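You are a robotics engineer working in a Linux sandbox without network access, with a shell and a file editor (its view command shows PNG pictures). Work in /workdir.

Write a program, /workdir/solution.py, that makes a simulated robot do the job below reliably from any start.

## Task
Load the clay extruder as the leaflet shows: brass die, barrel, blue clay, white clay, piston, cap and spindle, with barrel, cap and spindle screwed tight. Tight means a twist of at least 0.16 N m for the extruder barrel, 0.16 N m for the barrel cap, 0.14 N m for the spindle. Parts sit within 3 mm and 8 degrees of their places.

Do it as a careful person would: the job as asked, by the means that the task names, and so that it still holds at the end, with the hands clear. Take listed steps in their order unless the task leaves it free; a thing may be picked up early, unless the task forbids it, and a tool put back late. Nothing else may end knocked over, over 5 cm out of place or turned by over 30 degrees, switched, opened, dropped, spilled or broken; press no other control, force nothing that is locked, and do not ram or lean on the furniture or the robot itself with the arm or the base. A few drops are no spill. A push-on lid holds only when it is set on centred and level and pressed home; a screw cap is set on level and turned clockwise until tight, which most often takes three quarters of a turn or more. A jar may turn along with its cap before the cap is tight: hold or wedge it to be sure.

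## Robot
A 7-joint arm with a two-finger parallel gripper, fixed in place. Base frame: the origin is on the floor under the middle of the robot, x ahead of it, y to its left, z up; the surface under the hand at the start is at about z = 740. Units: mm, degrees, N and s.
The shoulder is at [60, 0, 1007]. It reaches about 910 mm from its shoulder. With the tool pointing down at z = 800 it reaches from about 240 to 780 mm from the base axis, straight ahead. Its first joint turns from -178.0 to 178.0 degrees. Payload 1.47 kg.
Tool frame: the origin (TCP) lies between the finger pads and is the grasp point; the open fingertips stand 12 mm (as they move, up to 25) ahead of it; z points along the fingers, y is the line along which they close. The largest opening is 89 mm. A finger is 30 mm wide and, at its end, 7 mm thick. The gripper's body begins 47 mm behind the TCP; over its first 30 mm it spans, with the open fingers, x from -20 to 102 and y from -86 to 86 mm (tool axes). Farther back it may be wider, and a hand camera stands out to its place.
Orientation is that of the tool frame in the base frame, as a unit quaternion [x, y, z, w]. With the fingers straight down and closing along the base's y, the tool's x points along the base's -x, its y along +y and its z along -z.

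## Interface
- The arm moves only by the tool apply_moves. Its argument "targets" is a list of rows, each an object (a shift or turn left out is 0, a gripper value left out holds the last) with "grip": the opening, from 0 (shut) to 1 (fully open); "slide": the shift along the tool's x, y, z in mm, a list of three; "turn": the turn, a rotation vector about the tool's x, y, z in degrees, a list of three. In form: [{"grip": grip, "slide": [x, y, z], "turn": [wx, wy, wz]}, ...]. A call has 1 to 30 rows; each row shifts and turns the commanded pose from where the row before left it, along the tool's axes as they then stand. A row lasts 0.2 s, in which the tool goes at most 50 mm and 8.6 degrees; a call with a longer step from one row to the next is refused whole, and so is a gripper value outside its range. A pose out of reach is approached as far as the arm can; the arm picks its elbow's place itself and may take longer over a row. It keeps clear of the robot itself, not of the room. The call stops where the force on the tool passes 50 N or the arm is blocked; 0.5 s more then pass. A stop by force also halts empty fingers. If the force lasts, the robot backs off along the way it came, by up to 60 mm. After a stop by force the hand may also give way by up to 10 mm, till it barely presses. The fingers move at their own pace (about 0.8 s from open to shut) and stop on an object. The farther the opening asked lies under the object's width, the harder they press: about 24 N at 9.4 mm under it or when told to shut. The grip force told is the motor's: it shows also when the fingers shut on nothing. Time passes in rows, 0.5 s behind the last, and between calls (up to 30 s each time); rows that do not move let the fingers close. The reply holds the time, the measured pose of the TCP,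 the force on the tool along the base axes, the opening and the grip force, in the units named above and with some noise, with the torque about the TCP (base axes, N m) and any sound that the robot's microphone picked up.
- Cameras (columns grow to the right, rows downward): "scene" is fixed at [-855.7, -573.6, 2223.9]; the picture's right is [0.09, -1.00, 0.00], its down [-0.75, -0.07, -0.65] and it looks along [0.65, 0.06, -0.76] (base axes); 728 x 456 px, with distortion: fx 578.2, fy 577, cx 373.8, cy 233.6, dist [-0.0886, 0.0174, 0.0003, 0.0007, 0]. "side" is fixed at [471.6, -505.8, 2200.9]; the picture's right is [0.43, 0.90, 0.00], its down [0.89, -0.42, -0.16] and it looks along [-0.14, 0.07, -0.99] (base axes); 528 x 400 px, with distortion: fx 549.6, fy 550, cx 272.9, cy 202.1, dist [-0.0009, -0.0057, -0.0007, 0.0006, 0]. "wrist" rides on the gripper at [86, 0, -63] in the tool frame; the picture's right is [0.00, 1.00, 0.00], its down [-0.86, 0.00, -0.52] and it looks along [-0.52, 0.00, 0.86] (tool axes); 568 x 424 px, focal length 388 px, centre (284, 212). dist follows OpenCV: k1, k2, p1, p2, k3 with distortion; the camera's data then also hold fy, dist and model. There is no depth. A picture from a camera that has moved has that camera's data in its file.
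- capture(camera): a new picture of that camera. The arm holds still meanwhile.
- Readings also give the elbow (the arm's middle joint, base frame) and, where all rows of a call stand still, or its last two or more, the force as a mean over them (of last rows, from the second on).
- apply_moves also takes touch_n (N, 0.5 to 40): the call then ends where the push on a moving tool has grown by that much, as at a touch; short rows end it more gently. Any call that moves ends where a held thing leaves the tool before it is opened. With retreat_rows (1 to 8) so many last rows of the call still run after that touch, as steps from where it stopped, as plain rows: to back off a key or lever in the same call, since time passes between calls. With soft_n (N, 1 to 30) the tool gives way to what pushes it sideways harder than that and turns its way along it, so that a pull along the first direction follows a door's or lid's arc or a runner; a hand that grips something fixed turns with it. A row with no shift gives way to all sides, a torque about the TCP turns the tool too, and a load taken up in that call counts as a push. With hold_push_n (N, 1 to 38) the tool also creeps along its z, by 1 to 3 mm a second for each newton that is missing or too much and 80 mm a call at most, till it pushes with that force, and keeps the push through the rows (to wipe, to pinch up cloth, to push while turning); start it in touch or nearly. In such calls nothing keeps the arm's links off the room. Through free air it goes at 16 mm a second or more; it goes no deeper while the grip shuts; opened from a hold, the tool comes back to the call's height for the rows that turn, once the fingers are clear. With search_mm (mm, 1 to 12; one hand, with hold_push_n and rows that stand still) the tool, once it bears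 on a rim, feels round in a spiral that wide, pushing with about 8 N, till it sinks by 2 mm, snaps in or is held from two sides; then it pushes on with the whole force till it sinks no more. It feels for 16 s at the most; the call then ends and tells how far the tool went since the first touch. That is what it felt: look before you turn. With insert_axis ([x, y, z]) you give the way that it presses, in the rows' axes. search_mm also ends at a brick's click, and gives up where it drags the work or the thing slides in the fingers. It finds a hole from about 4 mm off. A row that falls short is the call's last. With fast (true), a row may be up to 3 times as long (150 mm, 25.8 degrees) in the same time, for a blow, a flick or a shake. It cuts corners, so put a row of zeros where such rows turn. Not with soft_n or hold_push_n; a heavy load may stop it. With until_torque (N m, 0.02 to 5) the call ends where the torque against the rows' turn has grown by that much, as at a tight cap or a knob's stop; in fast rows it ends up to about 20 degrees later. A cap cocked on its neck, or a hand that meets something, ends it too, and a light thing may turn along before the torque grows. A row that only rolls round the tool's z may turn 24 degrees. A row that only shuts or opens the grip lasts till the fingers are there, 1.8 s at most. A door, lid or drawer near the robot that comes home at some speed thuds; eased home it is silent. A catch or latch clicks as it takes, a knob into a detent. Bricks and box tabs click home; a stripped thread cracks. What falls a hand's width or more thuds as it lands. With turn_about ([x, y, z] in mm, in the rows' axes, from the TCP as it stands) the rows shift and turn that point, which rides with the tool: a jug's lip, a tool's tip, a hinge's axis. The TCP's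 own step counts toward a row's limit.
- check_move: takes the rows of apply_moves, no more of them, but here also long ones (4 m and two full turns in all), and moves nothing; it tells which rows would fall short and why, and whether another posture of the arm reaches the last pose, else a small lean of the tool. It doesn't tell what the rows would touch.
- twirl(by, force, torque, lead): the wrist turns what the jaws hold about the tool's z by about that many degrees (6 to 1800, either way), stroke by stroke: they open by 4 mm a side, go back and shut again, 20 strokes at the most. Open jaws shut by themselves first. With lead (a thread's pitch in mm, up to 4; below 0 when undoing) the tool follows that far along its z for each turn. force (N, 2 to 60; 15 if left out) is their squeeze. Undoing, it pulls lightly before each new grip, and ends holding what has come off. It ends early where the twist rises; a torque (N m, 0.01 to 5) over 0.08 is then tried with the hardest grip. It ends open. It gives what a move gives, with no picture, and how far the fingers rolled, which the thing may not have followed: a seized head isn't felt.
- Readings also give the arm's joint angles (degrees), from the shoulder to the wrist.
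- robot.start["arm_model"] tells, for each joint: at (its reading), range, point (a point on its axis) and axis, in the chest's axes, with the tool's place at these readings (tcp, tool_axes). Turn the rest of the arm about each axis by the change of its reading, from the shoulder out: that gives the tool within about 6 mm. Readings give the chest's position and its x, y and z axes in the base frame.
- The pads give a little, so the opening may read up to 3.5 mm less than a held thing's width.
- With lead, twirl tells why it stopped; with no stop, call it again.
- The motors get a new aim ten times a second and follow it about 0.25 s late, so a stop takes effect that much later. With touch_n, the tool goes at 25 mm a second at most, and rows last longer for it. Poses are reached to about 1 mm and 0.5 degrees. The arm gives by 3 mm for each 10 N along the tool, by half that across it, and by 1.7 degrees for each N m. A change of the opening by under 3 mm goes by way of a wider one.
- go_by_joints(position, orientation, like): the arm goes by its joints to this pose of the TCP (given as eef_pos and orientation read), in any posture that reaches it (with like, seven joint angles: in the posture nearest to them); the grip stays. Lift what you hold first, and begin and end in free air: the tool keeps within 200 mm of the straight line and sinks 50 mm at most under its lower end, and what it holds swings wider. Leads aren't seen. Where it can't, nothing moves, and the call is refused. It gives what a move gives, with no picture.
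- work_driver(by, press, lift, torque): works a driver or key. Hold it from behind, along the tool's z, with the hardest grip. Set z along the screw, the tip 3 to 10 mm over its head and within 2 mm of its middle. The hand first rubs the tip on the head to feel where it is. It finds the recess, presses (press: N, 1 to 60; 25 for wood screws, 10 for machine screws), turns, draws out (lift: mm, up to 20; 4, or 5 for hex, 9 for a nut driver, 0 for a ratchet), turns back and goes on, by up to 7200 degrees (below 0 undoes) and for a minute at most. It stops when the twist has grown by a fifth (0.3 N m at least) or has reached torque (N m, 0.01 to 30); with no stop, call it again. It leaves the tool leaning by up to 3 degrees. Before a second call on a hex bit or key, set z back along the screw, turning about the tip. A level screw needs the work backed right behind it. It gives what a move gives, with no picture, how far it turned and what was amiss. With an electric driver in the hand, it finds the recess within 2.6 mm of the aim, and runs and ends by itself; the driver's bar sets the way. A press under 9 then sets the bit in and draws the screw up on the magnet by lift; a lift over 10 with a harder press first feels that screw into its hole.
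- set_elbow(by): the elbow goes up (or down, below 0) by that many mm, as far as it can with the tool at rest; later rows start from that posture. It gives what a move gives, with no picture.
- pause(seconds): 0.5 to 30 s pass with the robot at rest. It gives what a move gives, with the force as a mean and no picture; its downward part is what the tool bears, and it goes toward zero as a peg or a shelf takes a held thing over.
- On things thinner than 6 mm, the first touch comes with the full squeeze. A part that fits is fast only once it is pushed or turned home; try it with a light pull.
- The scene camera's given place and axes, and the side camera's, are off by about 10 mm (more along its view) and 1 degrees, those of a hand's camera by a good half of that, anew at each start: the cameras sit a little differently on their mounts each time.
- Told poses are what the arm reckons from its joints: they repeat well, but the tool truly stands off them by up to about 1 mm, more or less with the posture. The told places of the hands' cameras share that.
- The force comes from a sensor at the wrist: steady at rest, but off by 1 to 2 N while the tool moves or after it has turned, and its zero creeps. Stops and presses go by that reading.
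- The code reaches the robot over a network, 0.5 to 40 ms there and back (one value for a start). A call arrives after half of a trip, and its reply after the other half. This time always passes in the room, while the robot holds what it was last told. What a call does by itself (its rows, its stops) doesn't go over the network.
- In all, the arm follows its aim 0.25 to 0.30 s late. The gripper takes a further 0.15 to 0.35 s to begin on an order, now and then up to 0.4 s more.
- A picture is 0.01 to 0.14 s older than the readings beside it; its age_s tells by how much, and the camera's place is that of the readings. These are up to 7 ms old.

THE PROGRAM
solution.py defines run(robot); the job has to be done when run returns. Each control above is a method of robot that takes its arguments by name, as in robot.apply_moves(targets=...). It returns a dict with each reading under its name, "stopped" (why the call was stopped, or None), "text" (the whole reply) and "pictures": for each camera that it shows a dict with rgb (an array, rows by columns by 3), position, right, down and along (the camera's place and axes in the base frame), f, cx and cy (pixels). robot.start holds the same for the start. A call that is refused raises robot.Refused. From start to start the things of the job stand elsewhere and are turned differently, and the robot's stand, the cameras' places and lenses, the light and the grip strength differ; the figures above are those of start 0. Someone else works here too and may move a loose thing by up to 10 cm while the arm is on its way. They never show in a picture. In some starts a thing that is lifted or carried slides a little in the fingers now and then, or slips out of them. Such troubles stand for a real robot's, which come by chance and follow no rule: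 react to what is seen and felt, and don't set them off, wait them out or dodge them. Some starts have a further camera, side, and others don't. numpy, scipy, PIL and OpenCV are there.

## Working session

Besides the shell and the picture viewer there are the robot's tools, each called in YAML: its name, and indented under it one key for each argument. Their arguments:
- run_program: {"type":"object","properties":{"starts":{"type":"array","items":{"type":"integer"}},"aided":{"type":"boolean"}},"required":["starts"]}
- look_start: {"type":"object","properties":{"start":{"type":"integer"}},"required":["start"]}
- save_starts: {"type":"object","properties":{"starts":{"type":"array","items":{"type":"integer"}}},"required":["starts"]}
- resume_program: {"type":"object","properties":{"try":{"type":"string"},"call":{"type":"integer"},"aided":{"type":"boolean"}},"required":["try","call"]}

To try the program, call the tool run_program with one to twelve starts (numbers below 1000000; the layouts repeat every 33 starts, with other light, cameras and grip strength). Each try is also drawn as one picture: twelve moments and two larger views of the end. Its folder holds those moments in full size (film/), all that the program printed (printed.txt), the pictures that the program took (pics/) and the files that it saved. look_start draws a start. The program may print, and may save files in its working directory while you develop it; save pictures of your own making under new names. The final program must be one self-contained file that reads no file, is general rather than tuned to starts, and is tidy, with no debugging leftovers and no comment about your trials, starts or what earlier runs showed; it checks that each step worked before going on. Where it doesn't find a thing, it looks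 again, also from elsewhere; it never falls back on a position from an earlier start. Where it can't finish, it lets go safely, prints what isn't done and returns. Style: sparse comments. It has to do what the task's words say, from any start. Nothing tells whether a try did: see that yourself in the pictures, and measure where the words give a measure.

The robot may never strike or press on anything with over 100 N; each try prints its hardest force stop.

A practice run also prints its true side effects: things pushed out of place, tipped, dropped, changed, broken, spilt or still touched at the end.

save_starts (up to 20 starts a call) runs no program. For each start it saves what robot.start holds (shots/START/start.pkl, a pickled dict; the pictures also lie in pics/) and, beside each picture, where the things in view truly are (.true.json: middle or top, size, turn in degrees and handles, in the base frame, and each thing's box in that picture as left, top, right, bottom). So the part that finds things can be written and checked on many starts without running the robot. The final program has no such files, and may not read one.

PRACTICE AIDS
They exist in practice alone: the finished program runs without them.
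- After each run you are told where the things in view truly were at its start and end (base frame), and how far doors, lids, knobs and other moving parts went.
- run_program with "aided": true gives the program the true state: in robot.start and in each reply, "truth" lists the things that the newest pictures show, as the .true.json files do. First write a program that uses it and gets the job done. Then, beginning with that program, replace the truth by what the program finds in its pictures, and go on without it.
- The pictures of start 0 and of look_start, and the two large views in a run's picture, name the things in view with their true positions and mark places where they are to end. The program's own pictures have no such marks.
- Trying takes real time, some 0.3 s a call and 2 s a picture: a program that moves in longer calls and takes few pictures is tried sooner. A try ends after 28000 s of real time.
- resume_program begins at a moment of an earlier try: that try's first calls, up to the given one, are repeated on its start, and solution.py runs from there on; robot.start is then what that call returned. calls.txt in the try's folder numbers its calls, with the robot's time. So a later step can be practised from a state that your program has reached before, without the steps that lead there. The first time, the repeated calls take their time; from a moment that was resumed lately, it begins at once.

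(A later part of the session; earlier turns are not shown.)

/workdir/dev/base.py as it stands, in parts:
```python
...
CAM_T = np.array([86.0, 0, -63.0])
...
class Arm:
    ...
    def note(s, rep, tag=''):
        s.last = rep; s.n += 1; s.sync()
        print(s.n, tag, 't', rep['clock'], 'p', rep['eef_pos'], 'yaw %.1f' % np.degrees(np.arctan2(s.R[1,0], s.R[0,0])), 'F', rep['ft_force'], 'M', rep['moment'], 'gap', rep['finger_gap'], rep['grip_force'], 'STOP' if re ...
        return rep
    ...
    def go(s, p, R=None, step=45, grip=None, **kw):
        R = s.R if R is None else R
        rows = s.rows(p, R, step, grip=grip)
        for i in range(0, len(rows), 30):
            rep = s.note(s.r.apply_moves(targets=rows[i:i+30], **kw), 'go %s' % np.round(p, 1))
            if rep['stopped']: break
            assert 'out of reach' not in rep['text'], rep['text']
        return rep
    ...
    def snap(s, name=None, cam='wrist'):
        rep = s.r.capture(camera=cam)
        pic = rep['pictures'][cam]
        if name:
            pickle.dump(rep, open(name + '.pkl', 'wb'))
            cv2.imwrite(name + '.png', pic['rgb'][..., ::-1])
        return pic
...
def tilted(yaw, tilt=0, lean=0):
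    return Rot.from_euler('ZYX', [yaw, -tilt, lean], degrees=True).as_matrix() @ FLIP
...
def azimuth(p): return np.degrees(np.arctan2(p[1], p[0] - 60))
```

run_program:
  starts: [0]
  aided: true

```text
start 0: the program ran to its end; ended at 440 s after 145 calls; force stops 0; side effects: none; picture: runs/010_start0/film.png
truly, at the start (base frame, mm): brass die middle [545.0, -170.0, 774.0], turned -123.0 degrees; blue clay slug middle [147.0, -578.0, 753.0], turned 19.0 degrees; white clay slug middle [264.0, -420.0, 753.0], turned 57.0 degrees; piston middle [652.0, -251.0, 751.0], turned -67.0 degrees; extruder barrel middle [538.0, -466.0, 792.0], turned -28.0 degrees; barrel cap middle [295.0, -258.0, 755.0], turned -50.0 degrees; spindle middle [361.0, -171.0, 763.0], turned 138.0 degrees; black die middle [518.0, -212.0, 774.0], turned -123.0 degrees; leaflet middle [200.0, -740.0, 873.0], turned -136.0 degrees; die rack middle [532.0, -191.0, 758.0], turned -123.0 degrees
truly, at the end (base frame, mm): brass die middle [308.0, -372.0, 812.0], turned -123.0 degrees; blue clay slug middle [308.0, -372.0, 837.0], turned -43.0 degrees; white clay slug middle [308.0, -372.0, 864.0], turned -130.0 degrees; piston middle [308.0, -371.0, 889.0], turned -123.0 degrees; extruder barrel middle [308.0, -371.0, 853.0], turned 104.0 degrees; barrel cap middle [308.0, -371.0, 906.0], turned -45.0 degrees; spindle middle [308.0, -371.0, 947.0], turned 57.0 degrees; black die middle [518.0, -212.0, 774.0], turned -123.0 degrees; die rack middle [531.0, -191.0, 758.0], turned -123.0 degrees
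23.5   
105 go [ 313.  -363.8 1015.8] t 328.1 p [313.1, -363.5, 1015.7] yaw 49.7 F [-0.1, -2.0, -0.2] M [0.24, -0.02, -0.12] gap 50.9 23.6   
   TRUE spindle [308.0, -370.0, 973.0] yaw -42.0 tilt 0 [929.0, 1017.0]
106 go [ 313.1 -363.5  995.7] t 330.2 p [313.0, -364.7, 1004.2] yaw 50.2 F [0.9, -2.5, 0.0] M [-0.11, -0.02, 0.0] gap 50.9 23.7 STOP stopped in row 7: the force on the tool changed by as much a 
   TRUE spindle [307.0, -371.0, 961.0] yaw -42.0 tilt 0 [917.0, 1005.0]
107 search t 347.4 p [313.4, -365.9, 1003.4] yaw 49.7 F [-10.0, 17.6, 9.3] M [-0.05, 0.03, -0.18] gap 50.9 24.0   {'the tool went since the first touch': [0.4, -1.1, -0.9]}
   TRUE spindle [308.0, -372.0, 961.0] yaw -43.0 tilt 0 [917.0, 1006.0]
108 grip t 349.6 p [313.2, -365.5, 1003.5] yaw 49.5 F [0.2, 0.0, 0.0] M [0.02, 0.02, -0.02] gap 66.7 0.0   
   TRUE spindle [307.0, -371.0, 961.0] yaw -43.0 tilt 0 [917.0, 1005.0]
109  t 353.1 p [313.2, -365.5, 1003.5] yaw 49.5 F [0.3, 0.0, -0.1] M [0.0, 0.02, -0.03] gap 66.7 0.2   
   TRUE spindle [307.0, -371.0, 961.0] yaw -43.0 tilt 0 [917.0, 1005.0]
110 go [ 345.  -327.6 1053. ] t 354.2 p [347.1, -333.0, 1050.2] yaw 50.3 F [0.0, -0.2, -0.1] M [0.01, 0.0, -0.02] gap 66.7 0.0   
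   TRUE spindle [307.0, -371.0, 961.0] yaw -43.0 tilt 0 [917.0, 1005.0]
111 go [ 307.4 -371.3 1070. ] t 356.3 p [306.9, -372.2, 1070.2] yaw 49.8 F [-0.8, -0.5, 0.9] M [0.06, -0.11, -0.03] gap 66.7 0.1   
112 go [ 307.4 -371.3 1015. ] t 357.3 p [307.4, -371.5, 1015.3] yaw 49.8 F [-0.5, -0.7, 0.9] M [0.07, -0.08, -0.03] gap 66.7 0.1   
   TRUE spindle [307.0, -371.0, 961.0] yaw -43.0 tilt 0 [917.0, 1005.0]
113 twirl t 377.2 p [307.5, -371.5, 1010.8] yaw -129.8 F [-0.2, 1.5, -0.1] M [-0.2, -0.03, -0.02] gap 64.1 0.1   {'fingers rolled': 360.0, 'strokes': 3}
   TRUE spindle [307.0, -371.0, 957.0] yaw -43.0 tilt 0 [913.0, 1001.0]
114 twirl t 439.3 p [307.0, -371.6, 1000.7] yaw 150.1 F [0.5, 3.9, -1.4] M [-0.54, 0.1, -0.02] gap 64.1 0.1   {'fingers rolled': 980.0, 'strokes': 6}
   TRUE blue clay slug [308.0, -372.0, 837.0] yaw -43.0 tilt 0 [824.0, 851.0]
   TRUE white clay slug [308.0, -372.0, 864.0] yaw -130.0 tilt 0 [851.0, 878.0]
   TRUE piston [308.0, -371.0, 889.0] yaw -123.0 tilt 0 [878.0, 900.0]
   TRUE barrel cap [308.0, -371.0, 906.0] yaw -45.0 tilt 0 [891.0, 921.0]
   TRUE spindle [308.0, -371.0, 947.0] yaw 57.0 tilt 0 [903.0, 991.0]
115 go [ 307.  -371.6 1060.7] t 440.3 p [306.1, -371.0, 1061.3] yaw 150.0 F [0.1, 4.3, -1.3] M [-0.59, 0.05, -0.04] gap 64.1 0.0
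```

```bash
cd /workdir/runs/010*; grep -E "TRUE|STOP|search|twirl" printed.txt | sed 's/M \[[^]]*\]//; s/STOP stopped in row [0-9]*: the force on the tool changed by as.*/TOUCH/' | cut -c1-300
```

```text
13 go [ 307.4 -371.3  830. ] t 21.0 p [307.6, -371.4, 840.9] yaw 57.0 F [-0.2, 0.0, 0.2]  gap 36.0 24.0 TOUCH
28 go [ 309.9 -371.3  880. ] t 45.6 p [310.1, -371.4, 908.8] yaw -0.0 F [0.5, 0.0, -0.1]  gap 40.3 23.7 TOUCH
   TRUE extruder barrel [310.0, -371.0, 866.0] yaw 102.0 tilt 1 [814.0, 919.0]
29 search t 56.6 p [307.8, -371.7, 902.8] yaw -0.1 F [0.5, 0.1, 0.1]  gap 40.1 22.9 STOP stopped in row 5: it sank and bears again, or is held from t {'the tool went since the first touch': [-3.0, -0.3, -5.7]}
   TRUE extruder barrel [308.0, -371.0, 862.0] yaw 105.0 tilt 0 [809.0, 914.0]
30 twirl t 130.2 p [307.4, -371.5, 894.8] yaw -119.7 F [0.6, 1.6, -1.3]  gap 60.7 0.1 STOP the twist at the wrist rose to the torque asked for {'fingers rolled': 1060.0, 'strokes': 8}
   TRUE extruder barrel [308.0, -371.0, 853.0] yaw 105.0 tilt 0 [800.0, 905.0]
42 go [ 307.4 -371.3  928. ] t 150.4 p [307.4, -372.2, 930.5] yaw -0.3 F [-0.1, 0.1, 0.5]  gap 30.7 24.2 TOUCH
   TRUE blue clay slug [308.0, -372.0, 904.0] yaw -44.0 tilt 0 [890.0, 917.0]
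   TRUE blue clay slug [307.0, -371.0, 837.0] yaw -43.0 tilt 0 [824.0, 851.0]
55 go [ 310.4 -371.3  928. ] t 173.2 p [309.9, -371.0, 940.9] yaw -0.2 F [-0.4, 0.4, 0.1]  gap 31.2 23.8 TOUCH
   TRUE white clay slug [312.0, -371.0, 919.0] yaw -129.0 tilt 0 [905.0, 932.0]
56 search t 178.1 p [307.3, -371.1, 930.0] yaw -0.2 F [-0.2, 0.1, 0.3]  gap 31.2 24.3 STOP stopped in row 5: it sank and bears again, or is held from t {'the tool went since the first touch': [-3.0, 0.2, -10.7]}
   TRUE white clay slug [309.0, -371.0, 908.0] yaw -129.0 tilt 0 [894.0, 922.0]
   TRUE white clay slug [308.0, -372.0, 864.0] yaw -130.0 tilt 0 [851.0, 878.0]
72 go [ 307.4 -368.8  928. ] t 199.5 p [307.8, -368.4, 938.9] yaw -0.3 F [0.1, 0.2, 0.6]  gap 31.9 24.1 TOUCH
   TRUE piston [308.0, -368.0, 916.0] yaw -127.0 tilt 0 [905.0, 927.0]
73 search t 204.6 p [307.2, -370.6, 930.2] yaw -0.3 F [0.2, -0.5, 0.4]  gap 31.9 24.0 STOP stopped in row 5: it sank and bears again, or is held from t {'the tool went since the first touch': [-0.7, -2.2, -8.6]}
   TRUE piston [307.0, -371.0, 908.0] yaw -127.0 tilt 0 [897.0, 919.0]
   TRUE piston [308.0, -371.0, 889.0] yaw -123.0 tilt 0 [878.0, 900.0]
89 go [ 309.4 -370.3  915. ] t 222.2 p [309.2, -370.1, 933.1] yaw -0.3 F [0.1, 0.5, 0.3]  gap 51.1 23.8 TOUCH
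   TRUE barrel cap [310.0, -370.0, 920.0] yaw -49.0 tilt 1 [905.0, 936.0]
90 search t 229.2 p [308.2, -371.3, 927.0] yaw -0.8 F [0.3, 0.3, 0.4]  gap 49.9 21.6 STOP stopped in row 5: it sank and bears again, or is held from t {'the tool went since the first touch': [-1.4, -1.2, -5.9]}
   TRUE barrel cap [308.0, -371.0, 915.0] yaw -46.0 tilt 0 [900.0, 930.0]
91 twirl t 306.0 p [306.9, -371.5, 918.5] yaw -120.1 F [1.3, 2.3, -1.0]  gap 74.9 0.2 STOP the twist at the wrist rose to the torque asked for {'fingers rolled': 1060.0, 'strokes': 8}
   TRUE extruder barrel [308.0, -371.0, 853.0] yaw 104.0 tilt 0 [800.0, 905.0]
   TRUE barrel cap [308.0, -371.0, 906.0] yaw -45.0 tilt 0 [891.0, 921.0]
   TRUE spindle [361.0, -171.0, 762.0] yaw 138.0 tilt 90 [739.0, 786.0]
   TRUE spindle [308.0, -370.0, 973.0] yaw -42.0 tilt 0 [929.0, 1017.0]
106 go [ 313.1 -363.5  995.7] t 330.2 p [313.0, -364.7, 1004.2] yaw 50.2 F [0.9, -2.5, 0.0]  gap 50.9 23.7 TOUCH
   TRUE spindle [307.0, -371.0, 961.0] yaw -42.0 tilt 0 [917.0, 1005.0]
107 search t 347.4 p [313.4, -365.9, 1003.4] yaw 49.7 F [-10.0, 17.6, 9.3]  gap 50.9 24.0   {'the tool went since the first touch': [0.4, -1.1, -0.9]}
   TRUE spindle [308.0, -372.0, 961.0] yaw -43.0 tilt 0 [917.0, 1006.0]
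   TRUE spindle [307.0, -371.0, 961.0] yaw -43.0 tilt 0 [917.0, 1005.0]
   TRUE spindle [307.0, -371.0, 961.0] yaw -43.0 tilt 0 [917.0, 1005.0]
   TRUE spindle [307.0, -371.0, 961.0] yaw -43.0 tilt 0 [917.0, 1005.0]
   TRUE spindle [307.0, -371.0, 961.0] yaw -43.0 tilt 0 [917.0, 1005.0]
113 twirl t 377.2 p [307.5, -371.5, 1010.8] yaw -129.8 F [-0.2, 1.5, -0.1]  gap 64.1 0.1   {'fingers rolled': 360.0, 'strokes': 3}
   TRUE spindle [307.0, -371.0, 957.0] yaw -43.0 tilt 0 [913.0, 1001.0]
114 twirl t 439.3 p [307.0, -371.6, 1000.7] yaw 150.1 F [0.5, 3.9, -1.4]  gap 64.1 0.1   {'fingers rolled': 980.0, 'strokes': 6}
   TRUE blue clay slug [308.0, -372.0, 837.0] yaw -43.0 tilt 0 [824.0, 851.0]
   TRUE white clay slug [308.0, -372.0, 864.0] yaw -130.0 tilt 0 [851.0, 878.0]
   TRUE piston [308.0, -371.0, 889.0] yaw -123.0 tilt 0 [878.0, 900.0]
   TRUE barrel cap [308.0, -371.0, 906.0] yaw -45.0 tilt 0 [891.0, 921.0]
   TRUE spindle [308.0, -371.0, 947.0] yaw 57.0 tilt 0 [903.0, 991.0]
```

```bash
cd /workdir/dev
cat > e8.py <<'E'
def run(robot):
    a = Arm(robot)
    az0 = azimuth(a.p)
    azs = [az0 + 20 * k for k in range(-9, 10)]
    azs = [z for z in azs if (-12 <= z <= 108 if az0 > 0 else -108 <= z <= 12)]
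    if abs(azs[0] - az0) > abs(azs[-1] - az0): azs = azs[::-1]
    a.go([a.p[0], a.p[1], 1130])
    for k, az in enumerate([az0] + azs):
        R = tilted(az, 31); u = np.array([np.cos(np.radians(az)), np.sin(np.radians(az)), 0])
        p = np.array([60, 0, 1250]) + 560 * u - R @ CAM_T
        a.go(p, R); print(a.last['joint angles'])
        if k == 0:
            a.note(robot.set_elbow(by=300)); print(a.last['joint angles'])
        else: a.snap('v%d' % k)
E
cat base.py e8.py > ../solution.py
```

```text
(no output)
```

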